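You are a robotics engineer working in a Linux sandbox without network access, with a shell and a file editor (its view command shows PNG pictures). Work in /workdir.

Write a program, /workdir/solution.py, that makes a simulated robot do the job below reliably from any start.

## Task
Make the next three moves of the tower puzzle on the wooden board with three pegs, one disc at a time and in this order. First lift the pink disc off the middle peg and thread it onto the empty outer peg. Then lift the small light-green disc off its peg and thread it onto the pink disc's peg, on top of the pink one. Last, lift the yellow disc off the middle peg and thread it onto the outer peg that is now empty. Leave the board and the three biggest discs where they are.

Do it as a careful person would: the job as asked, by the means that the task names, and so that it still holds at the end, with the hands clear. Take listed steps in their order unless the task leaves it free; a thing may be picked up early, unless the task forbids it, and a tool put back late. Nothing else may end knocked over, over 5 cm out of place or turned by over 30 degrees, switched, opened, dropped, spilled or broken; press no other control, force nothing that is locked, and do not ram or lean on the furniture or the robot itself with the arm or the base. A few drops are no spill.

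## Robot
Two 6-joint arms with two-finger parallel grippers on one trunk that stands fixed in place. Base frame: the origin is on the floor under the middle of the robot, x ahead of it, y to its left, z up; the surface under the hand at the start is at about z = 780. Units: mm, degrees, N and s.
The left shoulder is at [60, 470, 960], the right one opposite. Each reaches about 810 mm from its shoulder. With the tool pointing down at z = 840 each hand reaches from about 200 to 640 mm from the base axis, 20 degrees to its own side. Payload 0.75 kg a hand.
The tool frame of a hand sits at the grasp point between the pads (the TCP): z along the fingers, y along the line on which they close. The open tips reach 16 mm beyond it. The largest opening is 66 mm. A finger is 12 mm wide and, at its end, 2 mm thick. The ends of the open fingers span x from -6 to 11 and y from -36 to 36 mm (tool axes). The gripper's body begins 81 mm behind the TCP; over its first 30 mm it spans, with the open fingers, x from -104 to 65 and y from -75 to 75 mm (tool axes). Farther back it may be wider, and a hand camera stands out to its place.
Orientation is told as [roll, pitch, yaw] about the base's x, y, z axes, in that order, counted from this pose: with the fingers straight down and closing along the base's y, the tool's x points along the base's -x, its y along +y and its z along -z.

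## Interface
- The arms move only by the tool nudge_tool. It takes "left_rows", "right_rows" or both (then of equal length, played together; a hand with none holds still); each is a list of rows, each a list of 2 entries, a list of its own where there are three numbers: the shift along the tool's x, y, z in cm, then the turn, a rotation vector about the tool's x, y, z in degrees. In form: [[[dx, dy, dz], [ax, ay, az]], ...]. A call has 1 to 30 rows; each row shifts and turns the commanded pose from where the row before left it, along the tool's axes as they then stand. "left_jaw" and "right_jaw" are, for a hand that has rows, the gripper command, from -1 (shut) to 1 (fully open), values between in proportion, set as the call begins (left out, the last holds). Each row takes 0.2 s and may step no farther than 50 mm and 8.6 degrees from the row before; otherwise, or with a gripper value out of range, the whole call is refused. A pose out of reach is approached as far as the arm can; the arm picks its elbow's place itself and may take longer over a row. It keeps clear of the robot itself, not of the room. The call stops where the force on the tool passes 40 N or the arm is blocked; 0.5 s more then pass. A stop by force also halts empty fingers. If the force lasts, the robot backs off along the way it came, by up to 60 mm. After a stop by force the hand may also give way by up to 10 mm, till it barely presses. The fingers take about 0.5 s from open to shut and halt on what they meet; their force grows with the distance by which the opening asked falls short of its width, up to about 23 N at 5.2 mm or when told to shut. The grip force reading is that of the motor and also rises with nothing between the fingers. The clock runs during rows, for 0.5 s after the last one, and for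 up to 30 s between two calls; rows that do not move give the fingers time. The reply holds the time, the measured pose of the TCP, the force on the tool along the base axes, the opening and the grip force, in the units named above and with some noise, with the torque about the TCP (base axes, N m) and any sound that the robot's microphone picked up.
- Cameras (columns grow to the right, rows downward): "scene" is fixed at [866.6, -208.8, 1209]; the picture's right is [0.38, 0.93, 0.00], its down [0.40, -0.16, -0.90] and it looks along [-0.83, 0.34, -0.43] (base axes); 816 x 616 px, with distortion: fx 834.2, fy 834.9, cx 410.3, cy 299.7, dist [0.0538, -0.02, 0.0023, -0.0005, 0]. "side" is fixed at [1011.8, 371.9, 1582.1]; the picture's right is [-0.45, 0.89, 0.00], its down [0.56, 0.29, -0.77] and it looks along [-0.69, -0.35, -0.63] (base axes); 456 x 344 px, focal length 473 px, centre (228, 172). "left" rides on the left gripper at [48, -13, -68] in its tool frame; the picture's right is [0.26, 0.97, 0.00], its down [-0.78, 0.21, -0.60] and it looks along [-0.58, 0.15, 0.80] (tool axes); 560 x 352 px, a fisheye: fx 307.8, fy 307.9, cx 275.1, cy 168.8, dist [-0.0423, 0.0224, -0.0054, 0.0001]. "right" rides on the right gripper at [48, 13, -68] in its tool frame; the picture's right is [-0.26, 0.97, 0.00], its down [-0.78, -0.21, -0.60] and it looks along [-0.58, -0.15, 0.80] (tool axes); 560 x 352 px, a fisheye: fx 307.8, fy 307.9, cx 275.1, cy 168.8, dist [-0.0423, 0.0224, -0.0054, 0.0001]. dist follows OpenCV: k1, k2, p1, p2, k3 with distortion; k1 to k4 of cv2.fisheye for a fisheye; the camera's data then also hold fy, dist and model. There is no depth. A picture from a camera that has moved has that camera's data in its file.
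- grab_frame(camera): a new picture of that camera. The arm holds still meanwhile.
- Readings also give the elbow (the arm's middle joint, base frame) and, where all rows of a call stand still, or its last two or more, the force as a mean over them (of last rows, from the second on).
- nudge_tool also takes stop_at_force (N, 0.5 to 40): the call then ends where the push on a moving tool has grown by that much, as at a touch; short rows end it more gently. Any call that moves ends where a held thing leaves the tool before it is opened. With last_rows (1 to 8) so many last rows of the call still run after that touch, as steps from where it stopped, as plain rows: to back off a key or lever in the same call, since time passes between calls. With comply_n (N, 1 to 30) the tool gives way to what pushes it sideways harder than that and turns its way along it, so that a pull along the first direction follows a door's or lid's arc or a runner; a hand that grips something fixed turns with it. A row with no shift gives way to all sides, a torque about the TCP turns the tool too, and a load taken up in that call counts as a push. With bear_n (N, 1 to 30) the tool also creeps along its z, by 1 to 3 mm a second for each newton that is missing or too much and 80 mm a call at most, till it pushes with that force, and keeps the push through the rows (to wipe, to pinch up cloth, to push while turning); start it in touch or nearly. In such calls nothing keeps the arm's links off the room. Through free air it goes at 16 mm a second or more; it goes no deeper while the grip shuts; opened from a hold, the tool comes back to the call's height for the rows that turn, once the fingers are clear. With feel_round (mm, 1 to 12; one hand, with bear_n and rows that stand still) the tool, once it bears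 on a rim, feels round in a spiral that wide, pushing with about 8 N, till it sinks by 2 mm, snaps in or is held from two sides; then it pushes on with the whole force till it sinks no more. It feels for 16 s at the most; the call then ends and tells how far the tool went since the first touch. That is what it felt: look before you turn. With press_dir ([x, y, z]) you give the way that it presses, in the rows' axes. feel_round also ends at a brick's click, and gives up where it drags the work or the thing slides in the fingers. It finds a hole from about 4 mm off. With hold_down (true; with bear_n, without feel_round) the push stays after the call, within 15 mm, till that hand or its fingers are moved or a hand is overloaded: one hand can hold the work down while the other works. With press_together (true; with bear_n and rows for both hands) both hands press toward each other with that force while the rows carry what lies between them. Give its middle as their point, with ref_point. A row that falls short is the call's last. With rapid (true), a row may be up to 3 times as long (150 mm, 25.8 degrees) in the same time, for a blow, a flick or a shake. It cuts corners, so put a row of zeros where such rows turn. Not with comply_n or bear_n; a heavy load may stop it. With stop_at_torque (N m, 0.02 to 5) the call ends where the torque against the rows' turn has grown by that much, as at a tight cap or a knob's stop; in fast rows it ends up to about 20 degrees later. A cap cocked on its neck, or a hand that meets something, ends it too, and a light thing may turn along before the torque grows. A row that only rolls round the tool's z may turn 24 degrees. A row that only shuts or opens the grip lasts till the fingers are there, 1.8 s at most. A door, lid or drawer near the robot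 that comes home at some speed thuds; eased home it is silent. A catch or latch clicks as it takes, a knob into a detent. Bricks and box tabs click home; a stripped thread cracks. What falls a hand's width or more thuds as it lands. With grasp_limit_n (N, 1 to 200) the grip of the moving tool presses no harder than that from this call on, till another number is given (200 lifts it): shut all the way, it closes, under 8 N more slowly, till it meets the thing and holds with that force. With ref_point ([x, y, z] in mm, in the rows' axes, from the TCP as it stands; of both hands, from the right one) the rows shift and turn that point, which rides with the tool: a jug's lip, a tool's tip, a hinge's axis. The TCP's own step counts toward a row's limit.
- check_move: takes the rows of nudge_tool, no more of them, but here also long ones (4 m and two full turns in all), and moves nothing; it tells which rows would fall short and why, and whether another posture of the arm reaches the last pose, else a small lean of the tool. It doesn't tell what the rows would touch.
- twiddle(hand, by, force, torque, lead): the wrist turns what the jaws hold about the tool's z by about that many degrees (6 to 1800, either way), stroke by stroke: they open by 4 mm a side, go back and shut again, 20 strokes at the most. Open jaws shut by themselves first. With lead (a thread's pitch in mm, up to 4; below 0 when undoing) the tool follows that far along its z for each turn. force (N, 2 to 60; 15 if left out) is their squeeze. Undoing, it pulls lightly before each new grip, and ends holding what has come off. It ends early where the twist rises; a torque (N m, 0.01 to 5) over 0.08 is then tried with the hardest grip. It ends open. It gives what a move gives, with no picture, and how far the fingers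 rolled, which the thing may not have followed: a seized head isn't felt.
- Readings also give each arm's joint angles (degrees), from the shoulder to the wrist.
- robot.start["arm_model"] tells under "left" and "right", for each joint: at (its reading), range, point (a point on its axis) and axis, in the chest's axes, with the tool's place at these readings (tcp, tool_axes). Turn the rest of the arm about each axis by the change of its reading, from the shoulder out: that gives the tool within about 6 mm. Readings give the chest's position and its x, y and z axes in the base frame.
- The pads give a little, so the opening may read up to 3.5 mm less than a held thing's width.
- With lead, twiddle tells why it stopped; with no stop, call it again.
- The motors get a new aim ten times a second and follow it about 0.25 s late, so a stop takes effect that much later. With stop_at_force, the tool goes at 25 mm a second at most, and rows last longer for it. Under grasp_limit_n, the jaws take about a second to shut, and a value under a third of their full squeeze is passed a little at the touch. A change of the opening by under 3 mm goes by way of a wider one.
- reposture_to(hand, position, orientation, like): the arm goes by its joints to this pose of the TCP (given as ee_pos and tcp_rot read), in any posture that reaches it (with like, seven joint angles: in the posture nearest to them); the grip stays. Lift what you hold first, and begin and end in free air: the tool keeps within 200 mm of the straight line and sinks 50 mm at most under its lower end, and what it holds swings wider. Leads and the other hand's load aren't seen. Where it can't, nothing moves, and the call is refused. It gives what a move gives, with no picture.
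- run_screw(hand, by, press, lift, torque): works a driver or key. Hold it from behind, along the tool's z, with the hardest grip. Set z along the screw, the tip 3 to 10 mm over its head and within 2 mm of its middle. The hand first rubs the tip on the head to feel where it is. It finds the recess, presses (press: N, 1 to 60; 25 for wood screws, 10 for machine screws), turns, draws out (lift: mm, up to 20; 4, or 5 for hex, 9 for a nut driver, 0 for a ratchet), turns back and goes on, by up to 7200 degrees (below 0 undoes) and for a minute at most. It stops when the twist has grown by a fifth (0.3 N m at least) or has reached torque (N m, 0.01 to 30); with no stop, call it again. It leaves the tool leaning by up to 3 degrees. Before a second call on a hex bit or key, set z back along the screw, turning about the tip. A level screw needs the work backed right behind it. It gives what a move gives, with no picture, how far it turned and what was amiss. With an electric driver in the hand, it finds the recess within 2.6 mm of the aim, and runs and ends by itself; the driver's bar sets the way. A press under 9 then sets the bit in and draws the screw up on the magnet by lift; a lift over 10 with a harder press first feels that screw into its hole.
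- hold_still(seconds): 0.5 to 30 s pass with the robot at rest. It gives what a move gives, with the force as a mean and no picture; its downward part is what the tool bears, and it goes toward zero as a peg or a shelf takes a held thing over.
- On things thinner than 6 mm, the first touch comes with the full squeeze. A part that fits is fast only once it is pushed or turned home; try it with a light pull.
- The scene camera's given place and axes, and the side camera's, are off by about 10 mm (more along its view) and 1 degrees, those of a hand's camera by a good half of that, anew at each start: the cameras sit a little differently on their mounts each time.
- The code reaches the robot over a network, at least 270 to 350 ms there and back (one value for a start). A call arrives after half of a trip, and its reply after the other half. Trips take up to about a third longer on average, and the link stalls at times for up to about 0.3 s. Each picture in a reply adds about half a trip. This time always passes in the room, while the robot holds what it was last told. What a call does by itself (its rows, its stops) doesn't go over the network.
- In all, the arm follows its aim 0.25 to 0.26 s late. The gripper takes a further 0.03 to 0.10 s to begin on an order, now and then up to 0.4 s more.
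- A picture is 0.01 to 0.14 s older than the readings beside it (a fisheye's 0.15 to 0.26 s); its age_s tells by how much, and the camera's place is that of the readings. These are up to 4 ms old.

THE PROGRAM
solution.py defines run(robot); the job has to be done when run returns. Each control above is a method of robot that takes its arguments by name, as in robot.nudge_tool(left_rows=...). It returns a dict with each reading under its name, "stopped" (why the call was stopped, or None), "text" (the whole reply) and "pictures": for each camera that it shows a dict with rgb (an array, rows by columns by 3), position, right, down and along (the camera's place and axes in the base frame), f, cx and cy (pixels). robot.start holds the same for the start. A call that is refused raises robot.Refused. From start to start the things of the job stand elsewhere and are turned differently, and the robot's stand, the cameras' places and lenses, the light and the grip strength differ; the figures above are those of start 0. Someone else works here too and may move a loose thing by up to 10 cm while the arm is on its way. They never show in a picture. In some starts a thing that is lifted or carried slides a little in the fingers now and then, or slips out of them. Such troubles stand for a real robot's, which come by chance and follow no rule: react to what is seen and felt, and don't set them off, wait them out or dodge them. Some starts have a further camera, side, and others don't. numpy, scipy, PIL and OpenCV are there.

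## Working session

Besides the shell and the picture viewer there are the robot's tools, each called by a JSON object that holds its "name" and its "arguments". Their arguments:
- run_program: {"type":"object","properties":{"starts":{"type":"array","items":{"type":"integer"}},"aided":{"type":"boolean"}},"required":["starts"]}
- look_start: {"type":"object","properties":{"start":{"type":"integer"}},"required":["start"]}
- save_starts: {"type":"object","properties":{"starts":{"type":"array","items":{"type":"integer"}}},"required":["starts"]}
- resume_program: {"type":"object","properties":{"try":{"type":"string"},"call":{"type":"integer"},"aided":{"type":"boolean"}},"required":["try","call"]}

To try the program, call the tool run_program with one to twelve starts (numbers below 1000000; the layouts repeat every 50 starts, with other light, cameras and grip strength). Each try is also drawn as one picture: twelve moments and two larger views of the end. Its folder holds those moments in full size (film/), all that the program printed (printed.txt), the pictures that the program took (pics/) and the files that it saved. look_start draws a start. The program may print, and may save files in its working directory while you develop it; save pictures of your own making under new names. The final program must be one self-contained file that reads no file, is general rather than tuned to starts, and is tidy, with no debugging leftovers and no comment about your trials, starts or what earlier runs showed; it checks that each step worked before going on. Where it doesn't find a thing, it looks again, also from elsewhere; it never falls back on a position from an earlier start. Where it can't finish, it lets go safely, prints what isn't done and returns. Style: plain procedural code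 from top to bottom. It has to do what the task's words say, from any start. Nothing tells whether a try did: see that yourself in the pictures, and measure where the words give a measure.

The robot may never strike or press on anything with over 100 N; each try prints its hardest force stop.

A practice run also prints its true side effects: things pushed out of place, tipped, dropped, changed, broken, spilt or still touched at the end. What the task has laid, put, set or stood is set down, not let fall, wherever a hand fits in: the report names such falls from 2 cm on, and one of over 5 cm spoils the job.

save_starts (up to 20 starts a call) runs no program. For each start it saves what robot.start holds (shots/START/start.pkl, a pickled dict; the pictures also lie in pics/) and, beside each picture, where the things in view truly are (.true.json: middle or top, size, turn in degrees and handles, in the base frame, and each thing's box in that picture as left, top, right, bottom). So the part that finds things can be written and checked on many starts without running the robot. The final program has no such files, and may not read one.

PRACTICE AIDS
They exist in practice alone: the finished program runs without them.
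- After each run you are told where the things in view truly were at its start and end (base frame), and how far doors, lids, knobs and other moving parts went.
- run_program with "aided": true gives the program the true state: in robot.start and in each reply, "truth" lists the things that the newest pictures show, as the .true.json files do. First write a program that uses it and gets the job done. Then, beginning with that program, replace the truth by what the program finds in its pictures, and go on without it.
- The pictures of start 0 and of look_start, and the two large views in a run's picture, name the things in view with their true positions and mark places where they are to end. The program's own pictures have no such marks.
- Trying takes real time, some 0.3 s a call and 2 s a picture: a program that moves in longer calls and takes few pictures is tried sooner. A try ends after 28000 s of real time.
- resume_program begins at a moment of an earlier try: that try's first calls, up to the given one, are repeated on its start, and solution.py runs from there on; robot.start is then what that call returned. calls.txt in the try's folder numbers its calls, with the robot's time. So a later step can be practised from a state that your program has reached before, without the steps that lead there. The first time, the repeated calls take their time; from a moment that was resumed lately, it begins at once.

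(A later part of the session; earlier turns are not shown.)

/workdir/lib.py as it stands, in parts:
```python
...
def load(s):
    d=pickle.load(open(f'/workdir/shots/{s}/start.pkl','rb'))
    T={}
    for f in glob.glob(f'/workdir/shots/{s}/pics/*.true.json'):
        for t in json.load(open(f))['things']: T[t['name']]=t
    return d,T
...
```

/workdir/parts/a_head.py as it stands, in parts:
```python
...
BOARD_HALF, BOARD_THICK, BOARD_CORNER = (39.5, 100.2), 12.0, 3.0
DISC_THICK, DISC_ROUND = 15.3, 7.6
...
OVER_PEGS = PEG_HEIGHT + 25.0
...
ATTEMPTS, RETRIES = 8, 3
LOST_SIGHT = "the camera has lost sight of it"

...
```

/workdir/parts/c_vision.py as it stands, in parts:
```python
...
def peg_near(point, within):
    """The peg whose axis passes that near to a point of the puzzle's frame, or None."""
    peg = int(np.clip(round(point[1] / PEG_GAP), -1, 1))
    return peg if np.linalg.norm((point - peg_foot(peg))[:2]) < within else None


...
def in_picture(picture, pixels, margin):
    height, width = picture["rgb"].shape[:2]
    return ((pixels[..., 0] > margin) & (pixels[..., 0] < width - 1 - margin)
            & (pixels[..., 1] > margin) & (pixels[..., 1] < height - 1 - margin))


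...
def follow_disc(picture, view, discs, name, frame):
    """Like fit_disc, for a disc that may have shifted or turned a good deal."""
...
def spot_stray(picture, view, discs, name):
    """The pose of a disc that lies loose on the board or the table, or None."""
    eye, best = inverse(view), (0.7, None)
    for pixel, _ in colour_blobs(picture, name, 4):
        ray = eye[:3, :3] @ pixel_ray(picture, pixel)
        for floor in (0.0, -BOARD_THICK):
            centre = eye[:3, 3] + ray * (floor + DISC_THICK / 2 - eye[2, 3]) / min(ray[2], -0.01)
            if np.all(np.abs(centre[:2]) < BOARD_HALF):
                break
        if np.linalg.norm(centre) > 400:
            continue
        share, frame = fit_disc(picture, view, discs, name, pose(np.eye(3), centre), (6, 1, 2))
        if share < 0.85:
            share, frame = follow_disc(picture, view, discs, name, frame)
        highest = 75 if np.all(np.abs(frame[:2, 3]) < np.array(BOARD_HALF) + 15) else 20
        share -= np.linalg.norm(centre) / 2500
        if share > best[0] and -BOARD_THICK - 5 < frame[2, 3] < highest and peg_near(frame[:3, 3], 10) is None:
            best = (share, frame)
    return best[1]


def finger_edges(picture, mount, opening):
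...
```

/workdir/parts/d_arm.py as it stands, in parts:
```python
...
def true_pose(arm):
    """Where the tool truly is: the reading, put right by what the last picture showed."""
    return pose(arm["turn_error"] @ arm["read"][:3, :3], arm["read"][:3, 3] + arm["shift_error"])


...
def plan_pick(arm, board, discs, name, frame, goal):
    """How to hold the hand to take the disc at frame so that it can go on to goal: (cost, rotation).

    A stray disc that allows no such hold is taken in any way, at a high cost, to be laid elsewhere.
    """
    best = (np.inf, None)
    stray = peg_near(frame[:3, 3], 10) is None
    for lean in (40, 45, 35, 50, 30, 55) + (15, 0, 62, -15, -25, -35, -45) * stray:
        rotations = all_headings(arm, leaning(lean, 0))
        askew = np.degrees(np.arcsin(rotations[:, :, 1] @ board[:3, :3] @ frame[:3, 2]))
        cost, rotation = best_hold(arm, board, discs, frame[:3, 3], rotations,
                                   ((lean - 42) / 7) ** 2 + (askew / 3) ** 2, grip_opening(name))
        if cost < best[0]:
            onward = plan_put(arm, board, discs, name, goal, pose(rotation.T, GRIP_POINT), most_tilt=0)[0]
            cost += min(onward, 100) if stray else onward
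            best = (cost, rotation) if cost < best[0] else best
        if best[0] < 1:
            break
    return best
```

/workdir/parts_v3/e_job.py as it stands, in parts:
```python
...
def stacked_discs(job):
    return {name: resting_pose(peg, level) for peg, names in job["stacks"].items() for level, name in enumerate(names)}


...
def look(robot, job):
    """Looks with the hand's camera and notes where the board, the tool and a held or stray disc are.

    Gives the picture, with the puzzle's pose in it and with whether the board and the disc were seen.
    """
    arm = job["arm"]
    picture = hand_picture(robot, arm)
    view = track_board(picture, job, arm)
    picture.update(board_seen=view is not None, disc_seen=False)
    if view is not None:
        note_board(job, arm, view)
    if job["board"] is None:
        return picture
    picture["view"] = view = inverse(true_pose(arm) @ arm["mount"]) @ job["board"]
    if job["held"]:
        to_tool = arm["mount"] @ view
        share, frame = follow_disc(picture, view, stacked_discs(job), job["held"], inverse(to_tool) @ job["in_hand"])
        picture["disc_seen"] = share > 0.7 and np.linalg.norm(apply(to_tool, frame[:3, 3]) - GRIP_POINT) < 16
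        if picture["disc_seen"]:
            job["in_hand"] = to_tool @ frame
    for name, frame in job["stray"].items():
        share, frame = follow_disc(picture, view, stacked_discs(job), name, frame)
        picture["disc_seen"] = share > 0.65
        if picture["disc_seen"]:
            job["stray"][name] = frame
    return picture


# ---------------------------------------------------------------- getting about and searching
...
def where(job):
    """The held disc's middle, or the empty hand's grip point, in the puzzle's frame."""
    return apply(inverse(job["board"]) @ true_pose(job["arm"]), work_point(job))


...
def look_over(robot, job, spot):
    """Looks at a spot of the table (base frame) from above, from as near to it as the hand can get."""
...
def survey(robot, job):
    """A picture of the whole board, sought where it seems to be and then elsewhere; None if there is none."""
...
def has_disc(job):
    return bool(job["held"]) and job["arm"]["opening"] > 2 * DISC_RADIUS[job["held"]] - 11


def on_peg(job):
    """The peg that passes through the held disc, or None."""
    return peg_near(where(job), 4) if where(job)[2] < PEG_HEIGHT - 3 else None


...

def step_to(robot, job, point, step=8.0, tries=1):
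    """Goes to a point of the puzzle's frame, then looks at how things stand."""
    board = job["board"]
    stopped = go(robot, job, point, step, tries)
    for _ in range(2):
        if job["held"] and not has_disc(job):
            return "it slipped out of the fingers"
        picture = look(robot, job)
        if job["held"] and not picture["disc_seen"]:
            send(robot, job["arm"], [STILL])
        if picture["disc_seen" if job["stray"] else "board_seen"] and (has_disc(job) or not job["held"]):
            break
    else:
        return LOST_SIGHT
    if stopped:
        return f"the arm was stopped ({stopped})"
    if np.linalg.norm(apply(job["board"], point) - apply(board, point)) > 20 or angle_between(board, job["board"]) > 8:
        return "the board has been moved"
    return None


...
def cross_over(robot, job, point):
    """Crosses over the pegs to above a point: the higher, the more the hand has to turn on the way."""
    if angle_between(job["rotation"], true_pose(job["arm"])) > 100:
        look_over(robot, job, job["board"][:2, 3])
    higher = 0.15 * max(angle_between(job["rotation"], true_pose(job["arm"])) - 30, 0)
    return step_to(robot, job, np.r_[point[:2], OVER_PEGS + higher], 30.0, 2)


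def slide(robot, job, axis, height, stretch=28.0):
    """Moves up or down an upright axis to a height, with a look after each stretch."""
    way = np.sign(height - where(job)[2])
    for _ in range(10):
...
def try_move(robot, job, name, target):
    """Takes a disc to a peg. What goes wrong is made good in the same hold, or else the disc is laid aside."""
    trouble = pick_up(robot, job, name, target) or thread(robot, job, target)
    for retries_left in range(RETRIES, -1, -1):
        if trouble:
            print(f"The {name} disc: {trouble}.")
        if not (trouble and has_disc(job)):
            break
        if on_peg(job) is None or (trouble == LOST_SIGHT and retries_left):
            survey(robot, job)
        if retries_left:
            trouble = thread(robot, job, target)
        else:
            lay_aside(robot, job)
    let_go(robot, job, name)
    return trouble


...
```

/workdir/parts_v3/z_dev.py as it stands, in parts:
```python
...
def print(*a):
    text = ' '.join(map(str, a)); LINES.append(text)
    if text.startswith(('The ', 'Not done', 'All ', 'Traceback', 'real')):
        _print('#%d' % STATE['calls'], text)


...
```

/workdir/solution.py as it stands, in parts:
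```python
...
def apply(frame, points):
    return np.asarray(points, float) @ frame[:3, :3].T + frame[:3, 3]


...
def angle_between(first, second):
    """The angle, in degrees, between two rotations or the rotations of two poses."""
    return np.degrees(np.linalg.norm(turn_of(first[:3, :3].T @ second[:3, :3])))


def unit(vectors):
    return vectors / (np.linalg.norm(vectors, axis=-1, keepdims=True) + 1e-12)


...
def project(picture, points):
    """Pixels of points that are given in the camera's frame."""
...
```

View /workdir/dbg/z.png

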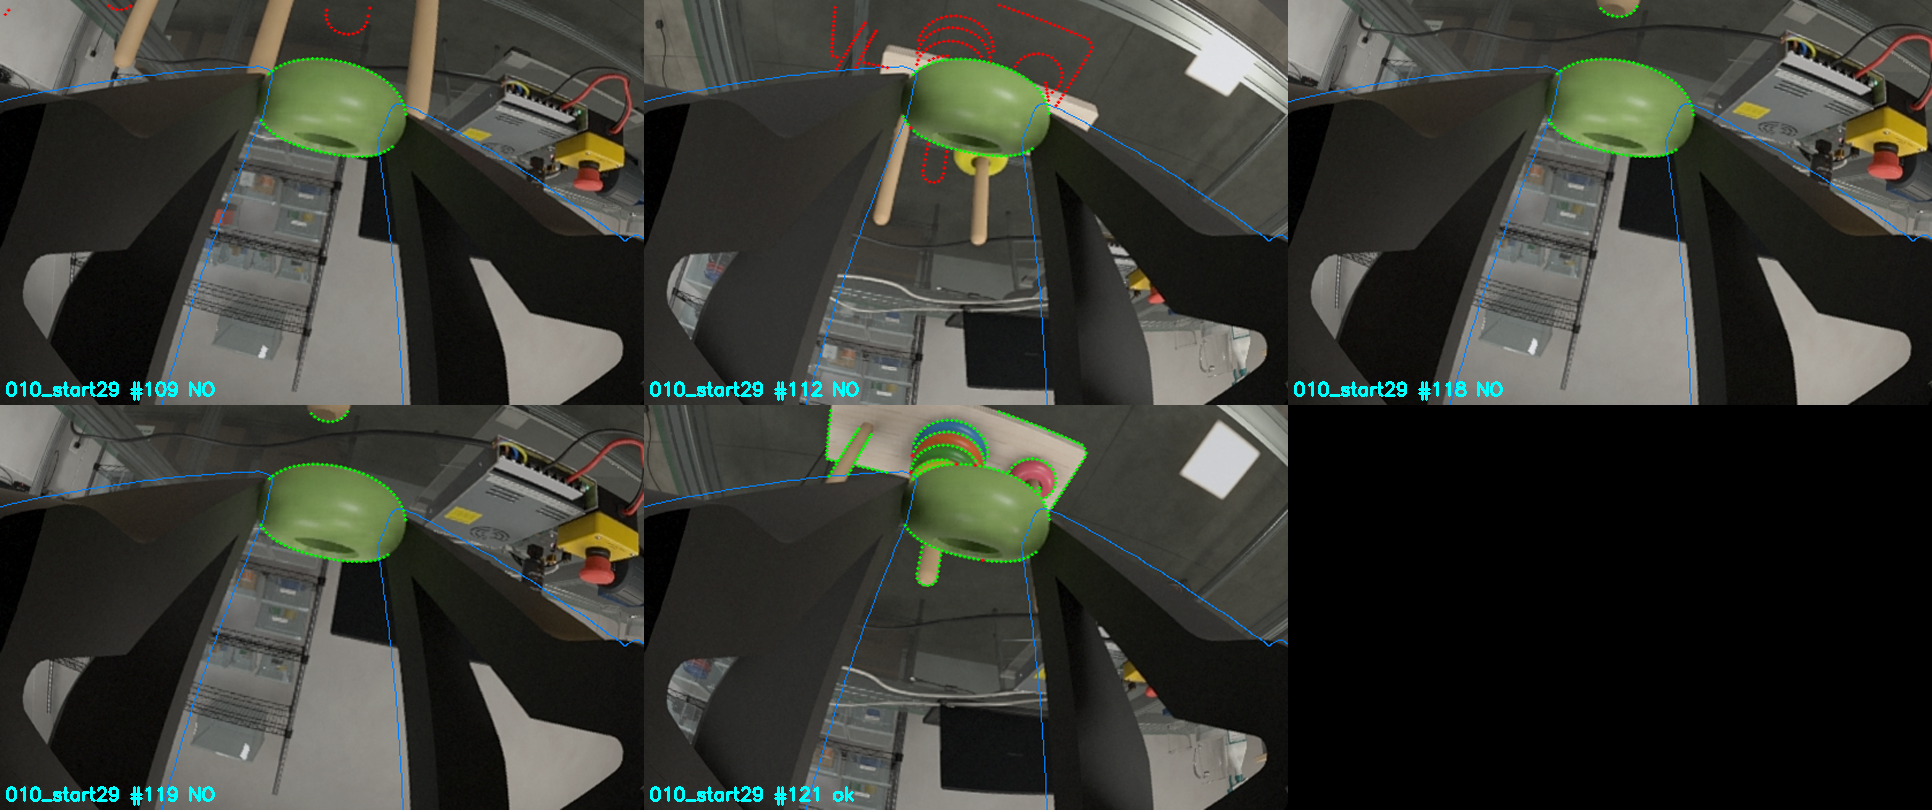

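```bash
cd /workdir && python3 - <<'E'
import re
def sub(path,old,new):
    s=open(path).read(); assert s.count(old)==1,(path,old[:40],s.count(old)); open(path,'w').write(s.replace(old,new))
sub('parts/d_arm.py','(15, 0, 62, -15, -25, -35, -45) * stray','(15, 0, -15) * stray')
sub('parts/a_head.py','LOST_SIGHT = "the camera has lost sight of it"','LOST_SIGHT, BOARD_MOVED = "the camera has lost sight of it", "the board has been moved"')
sub('parts/c_vision.py','''        if share < 0.85:
            share, frame = follow_disc(picture, view, discs, name, frame)
        highest = 75 if np.all(np.abs(frame[:2, 3]) < np.array(BOARD_HALF) + 15) else 20
        share -= np.linalg.norm(centre) / 2500
        if share > best[0] and -BOARD_THICK - 5 < frame[2, 3] < highest and peg_near(frame[:3, 3], 10) is None:
            best = (share, frame)
''','''        if share < 0.85:
            leaning_share, leaning_frame = follow_disc(picture, view, discs, name, frame)
            highest = 75 if np.all(np.abs(leaning_frame[:2, 3]) < np.array(BOARD_HALF) + 15) else 20
            if leaning_share > share + 0.1 and DISC_THICK / 2 - BOARD_THICK < leaning_frame[2, 3] < highest:
                share, frame = leaning_share, leaning_frame
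        share -= np.linalg.norm(centre) / 2500
        if share > best[0] and peg_near(frame[:3, 3], 10) is None:
            best = (share, frame)
''')
sub('parts/e_job.py','''    for name, frame in job["stray"].items():
        share, frame = follow_disc(picture, view, stacked_discs(job), name, frame)
        picture["disc_seen"] = share > 0.65
        if picture["disc_seen"]:
            job["stray"][name] = frame
    return picture
''','''    for name, frame in job["stray"].items():
        if in_picture(picture, project(picture, apply(view, frame[:3, 3])), 10):
            share, frame = follow_disc(picture, view, stacked_discs(job), name, frame)
            picture["disc_seen"] = share > 0.65
        if picture["disc_seen"]:
            job["stray"][name] = frame
    return picture
''')
sub('parts/e_job.py','''def step_to(robot, job, point, step=8.0, tries=1):''','''def sees_enough(job, picture):
    """Whether a picture shows what the hand is steered by: the board, or a stray disc once that is near."""
    for frame in job["stray"].values():
        return picture["disc_seen"] or where(job)[2] > frame[2, 3] + 30
    return picture["board_seen"]


def step_to(robot, job, point, step=8.0, tries=1):''')
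sub('parts/e_job.py','''        if picture["disc_seen" if job["stray"] else "board_seen"] and (has_disc(job) or not job["held"]):''','''        if sees_enough(job, picture) and (has_disc(job) or not job["held"]):''')
sub('parts/e_job.py','''        return "the board has been moved"''','''        return BOARD_MOVED''')
sub('parts/e_job.py','''    """Crosses over the pegs to above a point: the higher, the more the hand has to turn on the way."""
    if angle_between(job["rotation"], true_pose(job["arm"])) > 100:
        look_over(robot, job, job["board"][:2, 3])
    higher = 0.15 * max(angle_between(job["rotation"], true_pose(job["arm"])) - 30, 0)
    return step_to(robot, job, np.r_[point[:2], OVER_PEGS + higher], 30.0, 2)
''','''    """Crosses over the pegs to above a point: the higher, the more the hand has to turn on the way.

    It stops a little short of a peg, for the camera to see more of it.
    """
    if angle_between(job["rotation"], true_pose(job["arm"])) > 100:
        look_over(robot, job, job["board"][:2, 3])
    higher = 0.15 * max(angle_between(job["rotation"], true_pose(job["arm"])) - 30, 0)
    short = 0 if peg_near(point, 4) is None else 12 * unit((job["rotation"][:, 2] @ job["board"][:3, :3])[:2])
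    return step_to(robot, job, np.r_[point[:2] - short, OVER_PEGS + higher], 30.0, 2)
''')
sub('parts/e_job.py','''        if on_peg(job) is None or (trouble == LOST_SIGHT and retries_left):
            survey(robot, job)''','''        if trouble in (LOST_SIGHT, BOARD_MOVED) and (retries_left or on_peg(job) is None):
            survey(robot, job)''')
E
python3 mkfault.py "{7:[('drop','light-green','cross',0.35,0,0)], 5:[('drop','light-green','down',110),('tilt','yellow','lift',70,12),('tilt','pink','down',100,-12)], 21:[('aside','pink','')]*4+[('tilt','light-green','down',100,12)], 13:[('aside','light-green','')]*4, 20:[('aside','yellow','')]*4, 29:[('shift','pink','free',0,-68,0),('shift','light-green','held',0,68,0),('shift','yellow','held',30,20,15)]}" && python3 build.py solution.py && python3 -c "import solution"
```

```text
(no output)
```

{"name": "run_program", "arguments": {"starts": [7,5,21,13,20,29], "aided": true}}

```text
start 7: the program ran to its end; ended at 293 s after 205 calls; force stops 0; side effects: none; picture: runs/011_start7/film.png
truly, at the start (base frame, mm): pink disc middle [421.0, -40.0, 861.0], turned -22.0 degrees; left peg top [424.0, 28.0, 792.0], turned -92.0 degrees; small green disc middle [418.0, -108.0, 800.0], turned -90.0 degrees; yellow disc middle [422.0, -40.0, 846.0], turned -39.0 degrees; right peg top [418.0, -108.0, 792.0], turned -92.0 degrees; large green disc middle [421.0, -40.0, 831.0], turned -56.0 degrees; orange disc middle [421.0, -40.0, 815.0], turned -73.0 degrees; blue disc middle [421.0, -41.0, 800.0], turned -90.0 degrees; wooden peg board middle [421.0, -40.0, 852.0], turned -92.0 degrees; terminal cover middle [553.0, 167.0, 816.0], turned to -0.0 degrees (shut 0.0, open 85.0); red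 stop button middle [580.0, 273.0, 869.0], slid to 0.0 (shut 0.0, open 4.0); power unit middle [623.0, 214.0, 818.0], turned -90.0 degrees; mains cord middle [673.0, -171.0, 783.0]; black capacitor middle [685.0, 258.0, 863.0], turned -90.0 degrees; small grey parts bag middle [642.0, 361.0, 786.0]
truly, at the end (base frame, mm): pink disc middle [424.0, 29.0, 800.0], turned -31.0 degrees; left peg top [424.0, 29.0, 792.0], turned -92.0 degrees; small green disc middle [424.0, 29.0, 815.0], turned 114.0 degrees; yellow disc middle [419.0, -109.0, 800.0], turned -31.0 degrees; right peg top [418.0, -107.0, 792.0], turned -92.0 degrees; red stop button middle [580.0, 273.0, 869.0], slid to 0.0 (shut 0.0, open 4.0); servo plug middle [660.0, 382.0, 821.0], turned -8.0 degrees; servo drive middle [667.0, 431.0, 819.0], turned -98.0 degrees; terminal cover middle [553.0, 167.0, 816.0], turned to -0.0 degrees (shut 0.0, open 85.0); small grey parts bag middle [642.0, 361.0, 786.0]; black capacitor middle [685.0, 258.0, 863.0], turned -90.0 degrees
truly, parts that move: terminal cover turns from 0 (shut) to 85 (open) degrees: -0 at the start, -0 to -0 on the way, -0 at the end; red stop button slides from 0 (shut) to 4 (open) mm: 0 at the start, 0 to 0 on the way, 0 at the end
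#96 The FAULT drop light-green [ -5.  -17.3 155.4]
#98 The light-green disc: it slipped out of the fingers.
#203 All three moves are made.
#205 real time 410

start 5: the program ran to its end; ended at 217 s after 154 calls; force stops 0; side effects: none; picture: runs/011_start5/film.png
truly, at the start (base frame, mm): pink disc middle [350.0, 75.0, 861.0], turned -22.0 degrees; left peg top [353.0, 143.0, 792.0], turned -92.0 degrees; small green disc middle [347.0, 7.0, 800.0], turned -90.0 degrees; yellow disc middle [351.0, 75.0, 846.0], turned -39.0 degrees; right peg top [347.0, 7.0, 792.0], turned -92.0 degrees; large green disc middle [350.0, 75.0, 831.0], turned -56.0 degrees; orange disc middle [350.0, 75.0, 815.0], turned -73.0 degrees; blue disc middle [350.0, 74.0, 800.0], turned -90.0 degrees; wooden peg board middle [350.0, 75.0, 852.0], turned -92.0 degrees; terminal cover middle [553.0, 317.0, 816.0], turned to -0.0 degrees (shut 0.0, open 85.0); mains cord middle [673.0, -21.0, 783.0]; power unit middle [623.0, 364.0, 818.0], turned -90.0 degrees; black capacitor middle [685.0, 408.0, 863.0], turned -90.0 degrees
truly, at the end (base frame, mm): pink disc middle [355.0, 143.0, 800.0], turned -40.0 degrees; left peg top [353.0, 144.0, 792.0], turned -93.0 degrees; small green disc middle [352.0, 144.0, 815.0], turned -119.0 degrees; yellow disc middle [348.0, 9.0, 800.0], turned -15.0 degrees; right peg top [347.0, 8.0, 792.0], turned -93.0 degrees; terminal cover middle [553.0, 317.0, 816.0], turned to -0.0 degrees (shut 0.0, open 85.0); power unit middle [623.0, 364.0, 818.0], turned -90.0 degrees; large green disc middle [350.0, 76.0, 831.0], turned -56.0 degrees; orange disc middle [351.0, 76.0, 815.0], turned -73.0 degrees; blue disc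 middle [350.0, 75.0, 800.0], turned -90.0 degrees; wooden peg board middle [350.0, 76.0, 852.0], turned -93.0 degrees
truly, parts that move: terminal cover turns from 0 (shut) to 85 (open) degrees: -0 at the start, -0 to -0 on the way, -0 at the end; red stop button slides from 0 (shut) to 4 (open) mm: 0 at the start, 0 to 0 on the way, 0 at the end
#37 The FAULT tilt ('tilt', 'pink', 'down', 100, -12) [-1.1 67.6 96.2]
#39 The pink disc: it has turned in the fingers.
#95 The FAULT drop light-green [ -1.1  67.7 100.6]
#97 The light-green disc: it slipped out of the fingers.
#120 The FAULT tilt ('tilt', 'yellow', 'lift', 70, 12) [ 0.2 -0.4 84.3]
#122 The yellow disc: it has turned in the fingers.
#152 All three moves are made.
#154 real time 320

start 21: the program ran to its end; ended at 351 s after 251 calls; force stops 0; side effects: disc lime was dropped, not set down; picture: runs/011_start21/film.png
truly, at the start (base frame, mm): pink disc middle [421.0, -131.0, 861.0], turned -22.0 degrees; left peg top [424.0, -63.0, 792.0], turned -92.0 degrees; small green disc middle [418.0, -199.0, 800.0], turned -90.0 degrees; yellow disc middle [421.0, -132.0, 846.0], turned -39.0 degrees; right peg top [418.0, -199.0, 792.0], turned -92.0 degrees; large green disc middle [421.0, -131.0, 831.0], turned -56.0 degrees; orange disc middle [421.0, -131.0, 815.0], turned -73.0 degrees; blue disc middle [421.0, -132.0, 800.0], turned -90.0 degrees; wooden peg board middle [421.0, -131.0, 852.0], turned -92.0 degrees; terminal cover middle [553.0, 217.0, 816.0], turned to -0.0 degrees (shut 0.0, open 85.0); mains cord middle [673.0, -121.0, 783.0]; red stop button middle [580.0, 323.0, 869.0], slid to 0.0 (shut 0.0, open 4.0); power unit middle [623.0, 264.0, 818.0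], turned -90.0 degrees
truly, at the end (base frame, mm): pink disc middle [429.0, -66.0, 800.0], turned -38.0 degrees; left peg top [430.0, -66.0, 792.0], turned -91.0 degrees; small green disc middle [429.0, -65.0, 815.0], turned -172.0 degrees; yellow disc middle [428.0, -202.0, 800.0], turned -27.0 degrees; right peg top [428.0, -202.0, 792.0], turned -91.0 degrees; red stop button middle [580.0, 323.0, 869.0], slid to 0.0 (shut 0.0, open 4.0); large green disc middle [430.0, -134.0, 831.0], turned -54.0 degrees; orange disc middle [430.0, -134.0, 815.0], turned -71.0 degrees; terminal cover middle [553.0, 217.0, 816.0], turned to -0.0 degrees (shut 0.0, open 85.0); blue disc middle [429.0, -135.0, 800.0], turned -88.0 degrees; wooden peg board middle [429.0, -134.0, 852.0], turned -91.0 degrees; small grey parts bag middle [642.0, 411.0, 786.0]; servo drive middle [667.0, 481.0, 819.0], turned -98.0 degrees; black capacitor middle [685.0, 308.0, 863.0], turned -90.0 degrees; power unit middle [623.0, 264.0, 818.0], turned -90.0 degrees
truly, parts that move: terminal cover turns from 0 (shut) to 85 (open) degrees: -0 at the start, -0 to -0 on the way, -0 at the end; red stop button slides from 0 (shut) to 4 (open) mm: 0 at the start, 0 to 0 on the way, 0 at the end
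#32 The pink disc: FAULT pretended trouble.
#32 The pink disc: FAULT pretended trouble.
#32 The pink disc: FAULT pretended trouble.
#32 The pink disc: FAULT pretended trouble.
#131 The light-green disc: it slipped out of the fingers.
#183 The FAULT tilt ('tilt', 'light-green', 'down', 100, 12) [-1.1 67.9 79.6]
#185 The light-green disc: it has turned in the fingers.
#249 All three moves are made.
#251 real time 527

start 13: the program ran to its end; ended at 335 s after 225 calls; force stops 0; side effects: none; picture: runs/011_start13/film.png
truly, at the start (base frame, mm): pink disc middle [471.0, -22.0, 861.0], turned -22.0 degrees; left peg top [474.0, 46.0, 792.0], turned -92.0 degrees; small green disc middle [468.0, -90.0, 800.0], turned -90.0 degrees; yellow disc middle [472.0, -22.0, 846.0], turned -39.0 degrees; right peg top [468.0, -90.0, 792.0], turned -92.0 degrees; large green disc middle [471.0, -22.0, 831.0], turned -56.0 degrees; orange disc middle [471.0, -22.0, 815.0], turned -73.0 degrees; blue disc middle [471.0, -23.0, 800.0], turned -90.0 degrees; wooden peg board middle [471.0, -22.0, 852.0], turned -92.0 degrees; terminal cover middle [603.0, 267.0, 816.0], turned to -0.0 degrees (shut 0.0, open 85.0); red stop button middle [630.0, 373.0, 869.0], slid to 0.0 (shut 0.0, open 4.0); power unit middle [673.0, 314.0, 818.0], turned -90.0 degrees
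truly, at the end (base frame, mm): pink disc middle [474.0, 46.0, 800.0], turned -32.0 degrees; left peg top [473.0, 47.0, 792.0], turned -93.0 degrees; small green disc middle [473.0, 47.0, 815.0], turned -105.0 degrees; yellow disc middle [468.0, -88.0, 800.0], turned -24.0 degrees; right peg top [467.0, -89.0, 792.0], turned -93.0 degrees; red stop button middle [630.0, 373.0, 869.0], slid to 0.0 (shut 0.0, open 4.0); terminal cover middle [603.0, 267.0, 816.0], turned to -0.0 degrees (shut 0.0, open 85.0)
truly, parts that move: terminal cover turns from 0 (shut) to 85 (open) degrees: -0 at the start, -0 to -0 on the way, -0 at the end; red stop button slides from 0 (shut) to 4 (open) mm: 0 at the start, 0 to 0 on the way, 0 at the end
#98 The light-green disc: FAULT pretended trouble.
#98 The light-green disc: FAULT pretended trouble.
#98 The light-green disc: FAULT pretended trouble.
#98 The light-green disc: FAULT pretended trouble.
#223 All three moves are made.
#225 real time 438

start 20: the program ran to its end; ended at 292 s after 203 calls; force stops 0; side effects: none; picture: runs/011_start20/film.png
truly, at the start (base frame, mm): pink disc middle [291.0, 25.0, 861.0], turned -22.0 degrees; left peg top [294.0, 93.0, 792.0], turned -92.0 degrees; small green disc middle [288.0, -43.0, 800.0], turned -90.0 degrees; yellow disc middle [292.0, 24.0, 846.0], turned -39.0 degrees; right peg top [288.0, -43.0, 792.0], turned -92.0 degrees; large green disc middle [291.0, 25.0, 831.0], turned -56.0 degrees; orange disc middle [292.0, 25.0, 815.0], turned -73.0 degrees; blue disc middle [291.0, 24.0, 800.0], turned -90.0 degrees; wooden peg board middle [291.0, 25.0, 852.0], turned -92.0 degrees; terminal cover middle [553.0, 267.0, 816.0], turned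 to -0.0 degrees (shut 0.0, open 85.0); red stop button middle [580.0, 373.0, 869.0], slid to 0.0 (shut 0.0, open 4.0)
truly, at the end (base frame, mm): pink disc middle [294.0, 91.0, 800.0], turned -38.0 degrees; left peg top [294.0, 91.0, 792.0], turned -92.0 degrees; small green disc middle [294.0, 91.0, 815.0], turned -112.0 degrees; yellow disc middle [288.0, -45.0, 800.0], turned -29.0 degrees; right peg top [289.0, -45.0, 792.0], turned -92.0 degrees; red stop button middle [580.0, 373.0, 869.0], slid to 0.0 (shut 0.0, open 4.0); terminal cover middle [553.0, 267.0, 816.0], turned to -0.0 degrees (shut 0.0, open 85.0); black capacitor middle [685.0, 358.0, 863.0], turned -90.0 degrees; power unit middle [623.0, 314.0, 818.0], turned -90.0 degrees
truly, parts that move: terminal cover turns from 0 (shut) to 85 (open) degrees: -0 at the start, -0 to -0 on the way, -0 at the end; red stop button slides from 0 (shut) to 4 (open) mm: 0 at the start, 0 to 0 on the way, 0 at the end
#140 The yellow disc: FAULT pretended trouble.
#140 The yellow disc: FAULT pretended trouble.
#140 The yellow disc: FAULT pretended trouble.
#140 The yellow disc: FAULT pretended trouble.
#201 All three moves are made.
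#203 real time 413

start 29: the program ran to its end; ended at 282 s after 199 calls; force stops 0; side effects: none; picture: runs/011_start29/film.png
truly, at the start (base frame, mm): pink disc middle [388.0, 25.0, 861.0], turned -22.0 degrees; left peg top [391.0, 93.0, 792.0], turned -92.0 degrees; small green disc middle [385.0, -43.0, 800.0], turned -90.0 degrees; yellow disc middle [389.0, 24.0, 846.0], turned -39.0 degrees; right peg top [385.0, -43.0, 792.0], turned -92.0 degrees; large green disc middle [388.0, 25.0, 831.0], turned -56.0 degrees; orange disc middle [389.0, 25.0, 815.0], turned -73.0 degrees; blue disc middle [388.0, 24.0, 800.0], turned -90.0 degrees; wooden peg board middle [388.0, 25.0, 852.0], turned -92.0 degrees; terminal cover middle [553.0, 267.0, 816.0], turned to -0.0 degrees (shut 0.0, open 85.0); red stop button middle [580.0, 373.0, 869.0], slid to 0.0 (shut 0.0, open 4.0); mains cord middle [673.0, -71.0, 783.0]; power unit middle [623.0, 314.0, 818.0], turned -90.0 degrees; black capacitor middle [685.0, 358.0, 863.0], turned -90.0 degrees
truly, at the end (base frame, mm): pink disc middle [391.0, 89.0, 800.0], turned -42.0 degrees; left peg top [391.0, 88.0, 792.0], turned -93.0 degrees; small green disc middle [390.0, 88.0, 815.0], turned -106.0 degrees; yellow disc middle [385.0, -48.0, 800.0], turned -37.0 degrees; right peg top [385.0, -48.0, 792.0], turned -93.0 degrees; red stop button middle [580.0, 373.0, 869.0], slid to 0.0 (shut 0.0, open 4.0); terminal cover middle [553.0, 267.0, 816.0], turned to -0.0 degrees (shut 0.0, open 85.0); black capacitor middle [685.0, 358.0, 863.0], turned -90.0 degrees; power unit middle [623.0, 314.0, 818.0], turned -90.0 degrees; servo drive middle [667.0, 531.0, 819.0], turned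 -98.0 degrees
truly, parts that move: terminal cover turns from 0 (shut) to 85 (open) degrees: -0 at the start, -0 to -0 on the way, -0 at the end; red stop button slides from 0 (shut) to 4 (open) mm: 0 at the start, 0 to 0 on the way, 0 at the end
#8 The FAULT shift ('shift', 'pink', 'free', 0, -68, 0)
#10 The pink disc: the board has been moved.
#103 The FAULT shift ('shift', 'light-green', 'held', 0, 68, 0)
#107 The light-green disc: the camera has lost sight of it.
#165 The FAULT shift ('shift', 'yellow', 'held', 30, 20, 15)
#168 The yellow disc: the board has been moved.
#197 All three moves are made.
#199 real time 417
```

```bash
cd /workdir && awk '/PLAN pick light-green/{c=1} c' runs/011_start21/trace.txt | grep -v "^go" | cut -c1-215 | head -78
```

```text
PLAN pick light-green right 2.3 lean 50 heading 10 roll 0 board [ 419.1 -124.7] err -0.3 [-0.7  1.4 -1.1]
jaw 44.4 -> 44.1 0.1 t 139.8
  #101 n1 q1.00 p1.00/66 at[ -6.5 -70.2 155.3] d[6.3 1.  1.9] 
  #103 n1 q0.99 p0.99/157 at[  0.5 -68.4 114. ] d[0.8 0.6 1.4] 
  #105 n1 q0.99 p0.99/206 at[  0.8 -67.8  70.4] d[0.5 1.3 0.3] 
  #107 n1 q0.90 p0.97/115 at[  2.  -68.4  25.6] d[0.6 1.5 1. ] 
  #112 n1 q0.92 p0.92/76 at[  0.1 -68.7   7.9] d[-0.4  0.5  0. ] 
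jaw 19.4 -> 32.5 30.7 t 161.3
  #114 n1 q0.91 p0.92/75 at[  0.5 -68.3   8. ] d[ 0.2  0.  -0.1] D0.87 tilt[0.6 2.4] hand[ 4.3  0.1 10.8] w32.5  S(418,-199,801)/1
  #117 n1 q0.94 p0.95/133 at[ -0.3 -69.2  37.6] d[-0.3 -1.1 -0.5] D0.81 tilt[1.1 2.4] hand[ 4.7  0.  10.4] w32.5  S(418,-200,830)/1
  #119 n1 q0.95 p0.98/175 at[ -0.7 -69.5  60.9] d[ 0.7 -0.4 -0.4] D0.85 tilt[0.  1.1] hand[ 4.8 -0.2 10.2] w32.5  S(417,-200,854)/1 Y(423,-132,846)/0 W(422,-131,852)/0-94.0
  #121 n1 q0.97 p0.98/184 at[ -1.1 -67.5  84.5] d[-0.3 -0.8 -0.3] D0.98 tilt[0.2 0.7] hand[ 4.9 -0.1 10. ] w32.5  S(417,-198,877)/0
  #123 n1 q0.98 p0.99/151 at[ -1.  -68.3 109.4] d[-0.7 -0.7 -0.8] D0.92 tilt[1.  0.7] hand[ 4.9 -0.1  9.9] w32.5  S(416,-199,902)/1
  #125 n1 q1.00 p1.00/101 at[ -0.6 -66.7 134.5] d[-0.  -0.2 -0.3] D0.98 tilt[-0.6  0.4] hand[ 4.7 -0.1 10.1] w32.5  P(425,-64,800)/0 S(416,-198,927)/0 Y(422,-132,846)/0
  #127 n1 q0.99 p1.00/60 at[ -1.4 -68.7 156.4] d[-0.8 -0.6 -1.2] D0.98 tilt[-0.4  0.8] hand[ 4.6 -0.1 10.3] w32.5  S(415,-200,949)/1
PLAN put 0.2 lean 49 heading -15 roll 1
  #130 n1 q1.00 p1.00/166 at[-20.1  68.5 157.9] d[-5.6 -0.6  0. ] D1.00 tilt[10.6 14.5] hand[ 4.5 -0.3  8.1] w31.3  S(406,-61,950)/18
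PLAN put 4.7 lean 58 heading -20 roll 17
  !! #131 nudge_tool stopped in row 6 (right hand): the held thing left the tool; the commanded pose is now the measured one ['heard: thud', 'stopped in row 6 (right hand): the held thing left the tool; the commande
The light-green disc: it slipped out of the fingers.
jaw 44.4 -> 44.1 0.0 t 186.8
jaw 66.0 -> 65.9 0.1 t 188.4
  #136 n1 q0.99 p0.99/139 at[-91.5  -3.6 184. ] d[-0.5 -0.8 -1.1]  S(356,-37,790)/180
SPOT light-green None
room scene (array([ 430. , -135.9]), np.float64(-4.0))  S(356,-37,788)/180
SPOT light-green None
room side None 
  #140 n1 q0.99 p1.00/103 at[-96.3 116.8 179.2] d[-2.2 -0.1  0.7] 
SPOT light-green None
  #142 n1 q0.99 p0.99/120 at[ -87.1 -122.2  185.9] d[ 2.8  1.7 -0.2] 
SPOT light-green None
  #144 n1 q1.00 p1.00/24 at[ 21.   -2.9 177.1] d[-0.8  0.6 -1.6] 
SPOT light-green None
  #146 n1 q1.00 p0.99/136 at[-198.9  -11.3  184.2] d[ 2.4 -4.7  2.3] 
SPOT light-green (array([-71.4,  90.1,  -4.4]), array([-0.,  0.,  1.]))
  #148 n1 q0.99 p0.99/87 at[-169.2   84.2  182.4] d[-1.9  0.6 -0.3] 
SPOT light-green (array([-71.4,  89.6,  -4.5]), array([0., 0., 1.]))
PLAN pick light-green right 0.5 lean 40 heading -0 roll 0 board [ 418.5 -122.8] err 0.6 [-0.9  1.2 -0.9]
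jaw 44.4 -> 44.1 0.0 t 214.3
  #152 n1 q0.99 p0.99/182 at[-71.2  95.8 159.4] d[0.3 1.3 0.1] 
  #154 n1 q0.99 p1.00/187 at[-68.9  89.6 124.6] d[0.7 0.6 0.5] 
  #156 n1 q1.00 p1.00/156 at[-69.9  89.5  86.3] d[0.1 0.3 0. ] 
  #158 n1 q0.99 p0.99/141 at[-69.9  90.2  51.3] d[0.3 0.1 0.6] 
  #160 n1 q0.99 p0.98/81 at[-70.7  90.   15. ] d[ 0.1  0.4 -0.1] D1.00 tilt[0.  0.1] stray[-71.7  89.5  -4.3] 
  #165 n1 q0.96 p0.92/59 at[-71.   90.6  -3.2] d[0.1 0.1 0.3] D1.00 tilt[-0.8 -0.1] stray[-71.6  89.4  -4.5] 
  #167 n1 q0.98 p0.97/58 at[-71.5  89.8  -3.4] d[ 0.1 -0.3 -0.2] D1.00 tilt[-1.  0.] stray[-71.4  89.4  -4.7] 
jaw 19.4 -> 32.8 31.0 t 239.2
  #169 n1 q0.95 p0.86/58 at[-72.   89.   -4.6] d[-0.   0.3 -0. ] D1.00 tilt[-0.8  0.1] hand[ 5.1 -0.1 12. ] w32.8  S(355,-37,788)/180
PLAN put 0.4 lean 39 heading -15 roll -0
  #173 n1 q1.00 p0.99/159 at[-14.7  71.  160.1] d[-2.3 -0.4 -1.4] D1.00 tilt[ 0.9 -0.4] hand[ 5.3 -0.2 11.7] w32.8  S(411,-59,952)/178
PLAN put 0.5 lean 39 heading -15 roll 0
  #175 n1 q1.00 p1.00/172 at[ -2.   67.2 145.9] d[0.  0.6 0.2] D0.98 tilt[ 0.6 -0.4] hand[ 5.4 -0.2 11.5] w32.8  S(424,-64,938)/179
  #177 n1 q0.99 p0.99/174 at[  0.3  68.1 146.3] d[0.1 0.1 0.1] D0.97 tilt[ 0.2 -0. ] hand[ 5.3 -0.2 11.6] w32.8  S(426,-63,938)/179
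  #179 n1 q0.99 p0.99/180 at[  1.6  68.  127.2] d[0.2 0.1 0.1] D1.00 tilt[ 0.4 -0.4] hand[ 5.4 -0.2 11.4] w32.8  S(428,-63,919)/179
  #181 n1 q1.00 p1.00/204 at[  1.4  67.3 103.2] d[-0.   0.2 -0.1] D1.00 tilt[ 0.2 -0. ] hand[ 5.4 -0.2 11.4] w32.8  S(427,-64,895)/179 Y(423,-132,846)/0
  #183 n1 q1.00 p1.00/208 at[-1.1 67.9 79.6] d[ 0.3 -0.   0.3] D1.00 tilt[ 0.1 -0. ] hand[ 5.4 -0.2 11.4] w32.8  S(425,-63,872)/179
The FAULT tilt ('tilt', 'light-green', 'down', 100, 12) [-1.1 67.9 79.6]
  #185 n1 q0.99 p0.99/171 at[ 0.3 68.  57.4] d[-0.2 -0.8  0.1] D1.00 tilt[ -1.8 -12.5] hand[ 5.4 -0.1 11.3] w32.8  P(427,-63,800)/0 S(428,-63,849)/167 Y(424,-131,846)/0 W(423,-130,852)/0-94.0
The light-green disc: it has turned in the fingers.
PLAN put 2.1 lean 40 heading -15 roll -0
  #187 n1 q0.99 p1.00/173 at[-1.6 68.7 56.9] d[-1.9  0.3 -0. ] D1.00 tilt[-0.3 -0. ] hand[ 5.3 -0.2 11.5] w32.8  S(426,-62,849)/180 W(423,-131,852)/0-94.0
  #189 n1 q0.96 p1.00/121 at[ 1.9 68.7 33.5] d[-0.1  0.1  0.3] D0.98 tilt[-0.2  0.1] hand[ 5.2 -0.1 11.7] w32.8  P(428,-63,800)/0 S(430,-62,825)/180 Y(425,-131,846)/0 W(423,-130,852)/0-94.0
  #191 n1 q0.98 p1.00/105 at[ 0.  68.8 23.3] d[ 0.2 -0.3 -0.1] D1.00 tilt[-1.3  0.4] hand[ 5.2 -0.2 11.8] w32.8  S(428,-62,816)/180
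jaw 44.4 -> 44.7 0.0 t 268.5
jaw 66.0 -> 65.7 0.1 t 272.7
  #197 n1 q0.95 p0.96/139 at[-91.5  -4.  183.4] d[ 0.4 -2.6 -1.5]  S(428,-62,815)/180
jaw 66.0 -> 65.7 0.0 t 278.4
  #199 n1 q0.94 p0.97/139 at[-91.5  -4.5 183.9] d[ 0.2 -0.   0.2] 
PLAN pick yellow right 5.3 lean 50 heading -0 roll 0 board [ 420.  -122.8] err -0.3 [-0.7  1.4  0. ]
jaw 53.8 -> 53.8 0.1 t 280.6
  #203 n1 q1.00 p1.00/76 at[ -7.1   0.6 160.3] d[3.2 2.1 1.5] 
  #205 n1 q1.00 p1.00/201 at[  2.1  -1.7 116.4] d[0.6 0.6 0.6] 
  #207 n1 q0.99 p0.99/258 at[ 0.3  0.5 71.6] d[0.8 0.5 0.4] 
  #212 n1 q0.96 p0.98/198 at[-0.6  0.9 54.5] d[0.4 0.2 0.4] 
jaw 28.8 -> 42.0 30.6 t 299.1
  #214 n1 q0.97 p0.99/202 at[ 1.4  0.1 53.6] d[-0.2  0.1 -0.2] D0.98 tilt[ 0.  -0.5] hand[ 3.4 -0.2 12.6] w42.0  Y(424,-130,846)/0
  #217 n1 q0.99 p0.99/246 at[ 0.7 -0.7 84.6] d[-0.5 -0.7 -0.5] D1.00 tilt[ 0.5 -0.7] hand[ 3.3 -0.1 12.7] w42.0  Y(424,-131,877)/1
  #219 n1 q0.99 p0.99/196 at[ -1.3   0.6 107.8] d[ 0.1 -0.3 -0.2] D1.00 tilt[ 0.8 -1. ] hand[ 3.3 -0.1 12.7] w42.0  Y(421,-130,900)/1
```

```bash
cd /workdir && awk '/#219/{c=1} c' runs/011_start21/trace.txt | cut -c1-225 | head -40; echo; sed -n '/FAULT drop/,$p' runs/011_start7/trace.txt | grep -v "^go" | cut -c1-200 | head -12; echo; sed -n '/FAULT drop/,$p' runs/011_start5/trace.txt | grep -v "^go" | cut -c1-200 | head -8; python3 - <<'E'
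import pickle,numpy as np
for run,call in (('010_start14',54),('011_start21',131)):
    L=[e for e in pickle.load(open('runs/%s/log.pkl'%run,'rb')) if e[0]!='look']
    e=L[call-1]; rows=[v for k,v in e[1].items() if k.endswith('rows')][0]
    print(run,len(rows),[(round(10*np.linalg.norm(r[0])),round(np.linalg.norm(r[1]),1)) for r in rows]); print(e[2]['text'][:900].replace('\n',' | '))
E
```

```text
  #219 n1 q0.99 p0.99/196 at[ -1.3   0.6 107.8] d[ 0.1 -0.3 -0.2] D1.00 tilt[ 0.8 -1. ] hand[ 3.3 -0.1 12.7] w42.0  Y(421,-130,900)/1
go [  0.    0.  132.8] [-1.6 -0.4  0.1] 
  #221 n1 q1.00 p1.00/142 at[ -1.5  -0.7 132.6] d[ 0.  -0.3 -0.4] D1.00 tilt[-0.  -0.8] hand[ 3.2 -0.1 12.8] w42.0  P(427,-63,800)/0 S(427,-61,815)/180 Y(421,-131,925)/1
go [  0.    0.  157.8] [ 0.7 -1.3  0.9] 
  #223 n1 q1.00 p1.00/77 at[  0.   -1.5 158.2] d[-0.9 -0.1 -0.4] D1.00 tilt[ 0.1 -0.9] hand[ 3.1 -0.2 13. ] w42.0  S(427,-62,815)/180 Y(422,-132,951)/1
PLAN put 3.1 lean 50 heading 15 roll -1
go [-11.5 -71.5 157.8] [-0.1 -0.6  0.1] 
  #226 n1 q0.99 p1.00/73 at[ -8.  -72.1 157.4] d[4.2 0.2 0.2] D0.99 tilt[ 0.2 -2.1] hand[ 4.  -0.2 12.9] w41.8  Y(409,-202,950)/2
PLAN put 2.7 lean 50 heading 15 roll -3
go [  0.  -68.  146.8] [ 2.2 -0.9  1. ] 
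  #228 n1 q0.99 p0.99/91 at[  2.4 -68.5 148. ] d[0.1 0.4 0.2] D0.99 tilt[-0.3 -0.1] hand[ 4.  -0.2 13. ] w41.8  Y(419,-199,940)/0
go [  0.  -68.  146.8] [ 0.6 -0.9  0.2] 
  #230 n1 q0.99 p0.99/93 at[  0.5 -69.  146.8] d[-0.2 -0.1 -0.2] D0.99 tilt[ 0.5 -0. ] hand[ 4.  -0.1 12.9] w41.8  Y(417,-199,939)/1
go [  0.  -68.  124.8] [0.3 1.8 0.5] 
  #232 n1 q0.99 p0.99/120 at[  0.4 -66.4 126.1] d[ 0.1 -0.2  0.8] D0.99 tilt[-0.3  0. ] hand[ 4.  -0.1 13. ] w41.8  P(428,-62,800)/0 S(427,-61,815)/180 Y(418,-196,918)/0
go [  0. -68.  99.] [ 2.9 -2.   0.6] 
  #234 n1 q0.98 p0.98/175 at[  1.6 -69.1 100.1] d[-1.   1.   0.4] D0.99 tilt[ 0.2 -0.2] hand[ 4.1 -0.1 12.7] w41.8  P(428,-63,800)/0 S(428,-61,815)/180 Y(421,-200,892)/0 W(424,-130,852)/0-94.0
go [  0.  -68.   72.6] [ 3.6 -3.8  1.4] 
  #236 n1 q0.95 p0.95/192 at[  1.6 -68.7  75.1] d[-2.1  3.3  1.1] D0.93 tilt[-0.3 -0. ] hand[ 4.2 -0.2 12.7] w41.8  P(428,-65,800)/0 S(428,-64,815)/180 Y(424,-201,867)/0 W(426,-133,852)/0-93.0
go [  0.  -68.   46.4] [ 3.4 -1.8  0.5] 
  #238 n1 q0.91 p0.97/148 at[  1.4 -66.9  47.7] d[-2.2  3.   0.8] D0.85 tilt[ 0.2 -0.7] hand[ 4.1 -0.2 12.8] w41.8  P(429,-67,800)/0 S(429,-66,815)/180 Y(426,-201,840)/1 W(427,-134,852)/0-92.0
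go [  0.  -68.   32.7] [ 2.5 -1.6  0.8] 
  #240 n1 q0.91 p0.98/120 at[  1.  -68.6  33.7] d[-1.4  1.   0.2] D0.78 tilt[-0.2 -0.1] hand[ 4.1 -0.2 12.8] w41.8  Y(427,-203,826)/0 W(428,-135,852)/0-91.0
go [  0.  -68.   17.6] [1.2 1.  2. ] 
  #242 n1 q0.89 p0.94/89 at[  0.3 -66.5  19.9] d[-1.   0.5  0.2] D0.88 tilt[0.4 0.1] hand[ 4.  -0.2 12.8] w41.6  Y(428,-201,812)/0 W(429,-135,852)/0-91.0
go [  0. -68.   8.] [ 0.7 -0.8 -0.2] 
  #244 n1 q0.91 p1.00/76 at[ -0.3 -68.7   7.9] d[-1.2 -0.1  0.2] D0.85 tilt[0.5 0.1] hand[ 3.9 -0.  12.9] w41.6  P(429,-66,800)/0 S(429,-65,815)/180 Y(428,-203,800)/0 W(429,-134,852)/0-91.0
jaw 53.8 -> 53.5 0.0 t 338.7
jaw 66.0 -> 65.5 0.1 t 343.5
  #249 n1 q0.98 p0.97/154 at[-103.9   -0.7  175.8] d[-5.4 -1.  -4.7]  Y(428,-202,800)/0
All three moves are made.
real time 527

The FAULT drop light-green [ -5.  -17.3 155.4]
  !! #97 nudge_tool None ['heard: thud']
The light-green disc: it slipped out of the fingers.
jaw 44.4 -> 44.2 0.0 t 138.4
jaw 66.0 -> 66.0 0.1 t 140.1
  #102 n1 q0.99 p0.98/129 at[-86.7  -8.8 176.6] d[ 4.5 -7.2 -2.9]  S(310,-118,788)/180
SPOT light-green None
room scene (array([426.9, -52.9]), np.float64(-1.2)) 
SPOT light-green None
room side (array([421.1, -40.1]), np.float64(-1.9)) 
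SPOT light-green (array([-106.3,  -80.4,   -4.3]), array([-0.,  0.,  1.]))
  #106 n1 q1.00 p0.99/86 at[-194.8  -82.   185.9] d[ 1.8 -1.   0.1] 

The FAULT drop light-green [ -1.1  67.7 100.6]
The light-green disc: it slipped out of the fingers.
jaw 44.4 -> 44.4 0.0 t 138.8
jaw 66.0 -> 66.0 0.1 t 142.2
  #102 n1 q0.94 p0.97/126 at[-85.9  -0.  179.9] d[7.2 2.1 0. ]  S(352,145,815)/0
jaw 66.0 -> 66.0 0.0 t 146.5
  #104 n1 q0.94 p0.98/126 at[-85.6  -0.5 180.2] d[ 0.6  0.1 -0. ] 
PLAN pick yellow left 2.4 lean 40 heading -0 roll 0 board [351.   85.1] err 2.4 [-0.  -2.3 -0.8]
010_start14 6 [(2, np.float64(0.3)), (23, np.float64(5.6)), (23, np.float64(5.6)), (23, np.float64(5.6)), (23, np.float64(5.6)), (0, np.float64(0.0))]
clock: 79.6 | left_ee_pos: [227.1, 88.6, 981.1] | left_tcp_rot: [-0.5, -15.6, 2.7] | left_force: [0.7, -6.0, 5.2] | left_ft_torque: [0.33, 0.17, 0.14] | left_grip_width: 23.7 | left_gripper_force: 0.0 | left_joint angles: [73.5, 9.4, 0.0, 94.7, -15.8, 72.3, 80.4] | left_elbow: [90.9, 367.1, 1245.9] | right_ee_pos: [323.9, -420.9, 1062.6] | right_tcp_rot: [1.3, -0.3, 0.0] | right_force: [1.5, -0.8, 0.8] | right_ft_torque: [-0.05, 0.15, 0.0] | right_grip_width: 66.0 | right_gripper_force: 0.0 | right_joint angles: [9.6, -17.5, 0.0, 107.8, 1.2, 89.3, 9.6] | right_elbow: [27.0, -475.9, 1264.0] | left joints allow a turn about the tool's z of: [250.0, -90.0] | chest position: [-0.1, -0.1, 960.0] | chest axes: [[1.0, 0.0, 0.0], [0.0, 1.0, 0.0], [0.0, 0.0, 1.0]] | heard: thud, thud | stopped in row 6 (left hand): the held thing left the tool; the commanded pose is now the measured one
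011_start21 7 [(7, np.float64(1.0)), (6, np.float64(4.8)), (6, np.float64(4.8)), (17, np.float64(1.9)), (6, np.float64(4.8)), (6, np.float64(4.8)), (0, np.float64(0.0))]
clock: 185.2 | left_ee_pos: [324.4, 424.9, 1057.2] | left_tcp_rot: [-1.1, 0.2, -0.1] | left_force: [1.0, -0.3, -0.4] | left_ft_torque: [0.0, 0.01, -0.04] | left_grip_width: 65.9 | left_gripper_force: 0.0 | left_joint angles: [8.9, -17.1, 0.0, 108.5, 1.1, 88.7, 8.7] | left_elbow: [28.9, 474.9, 1264.1] | right_ee_pos: [409.2, -56.8, 951.1] | right_tcp_rot: [13.3, -52.6, -27.0] | right_force: [-4.0, -9.3, -3.3] | right_ft_torque: [0.16, -0.06, 0.23] | right_grip_width: 18.9 | right_gripper_force: 0.0 | right_joint angles: [66.7, 31.0, 0.0, 82.0, -58.9, 66.6, 112.1] | right_elbow: [140.9, -281.0, 1187.0] | right joints allow a turn about the tool's z of: [60.0, -280.0] | chest position: [-0.1, -0.0, 960.1] | chest axes: [[1.0, 0.0, 0.0], [0.0, 1.0, 0.0], [0.0, 0.0, 1.0]] | heard: thud | stopped in row 6 (right hand): the held thing left the tool; the commanded pose is now the measured one
```

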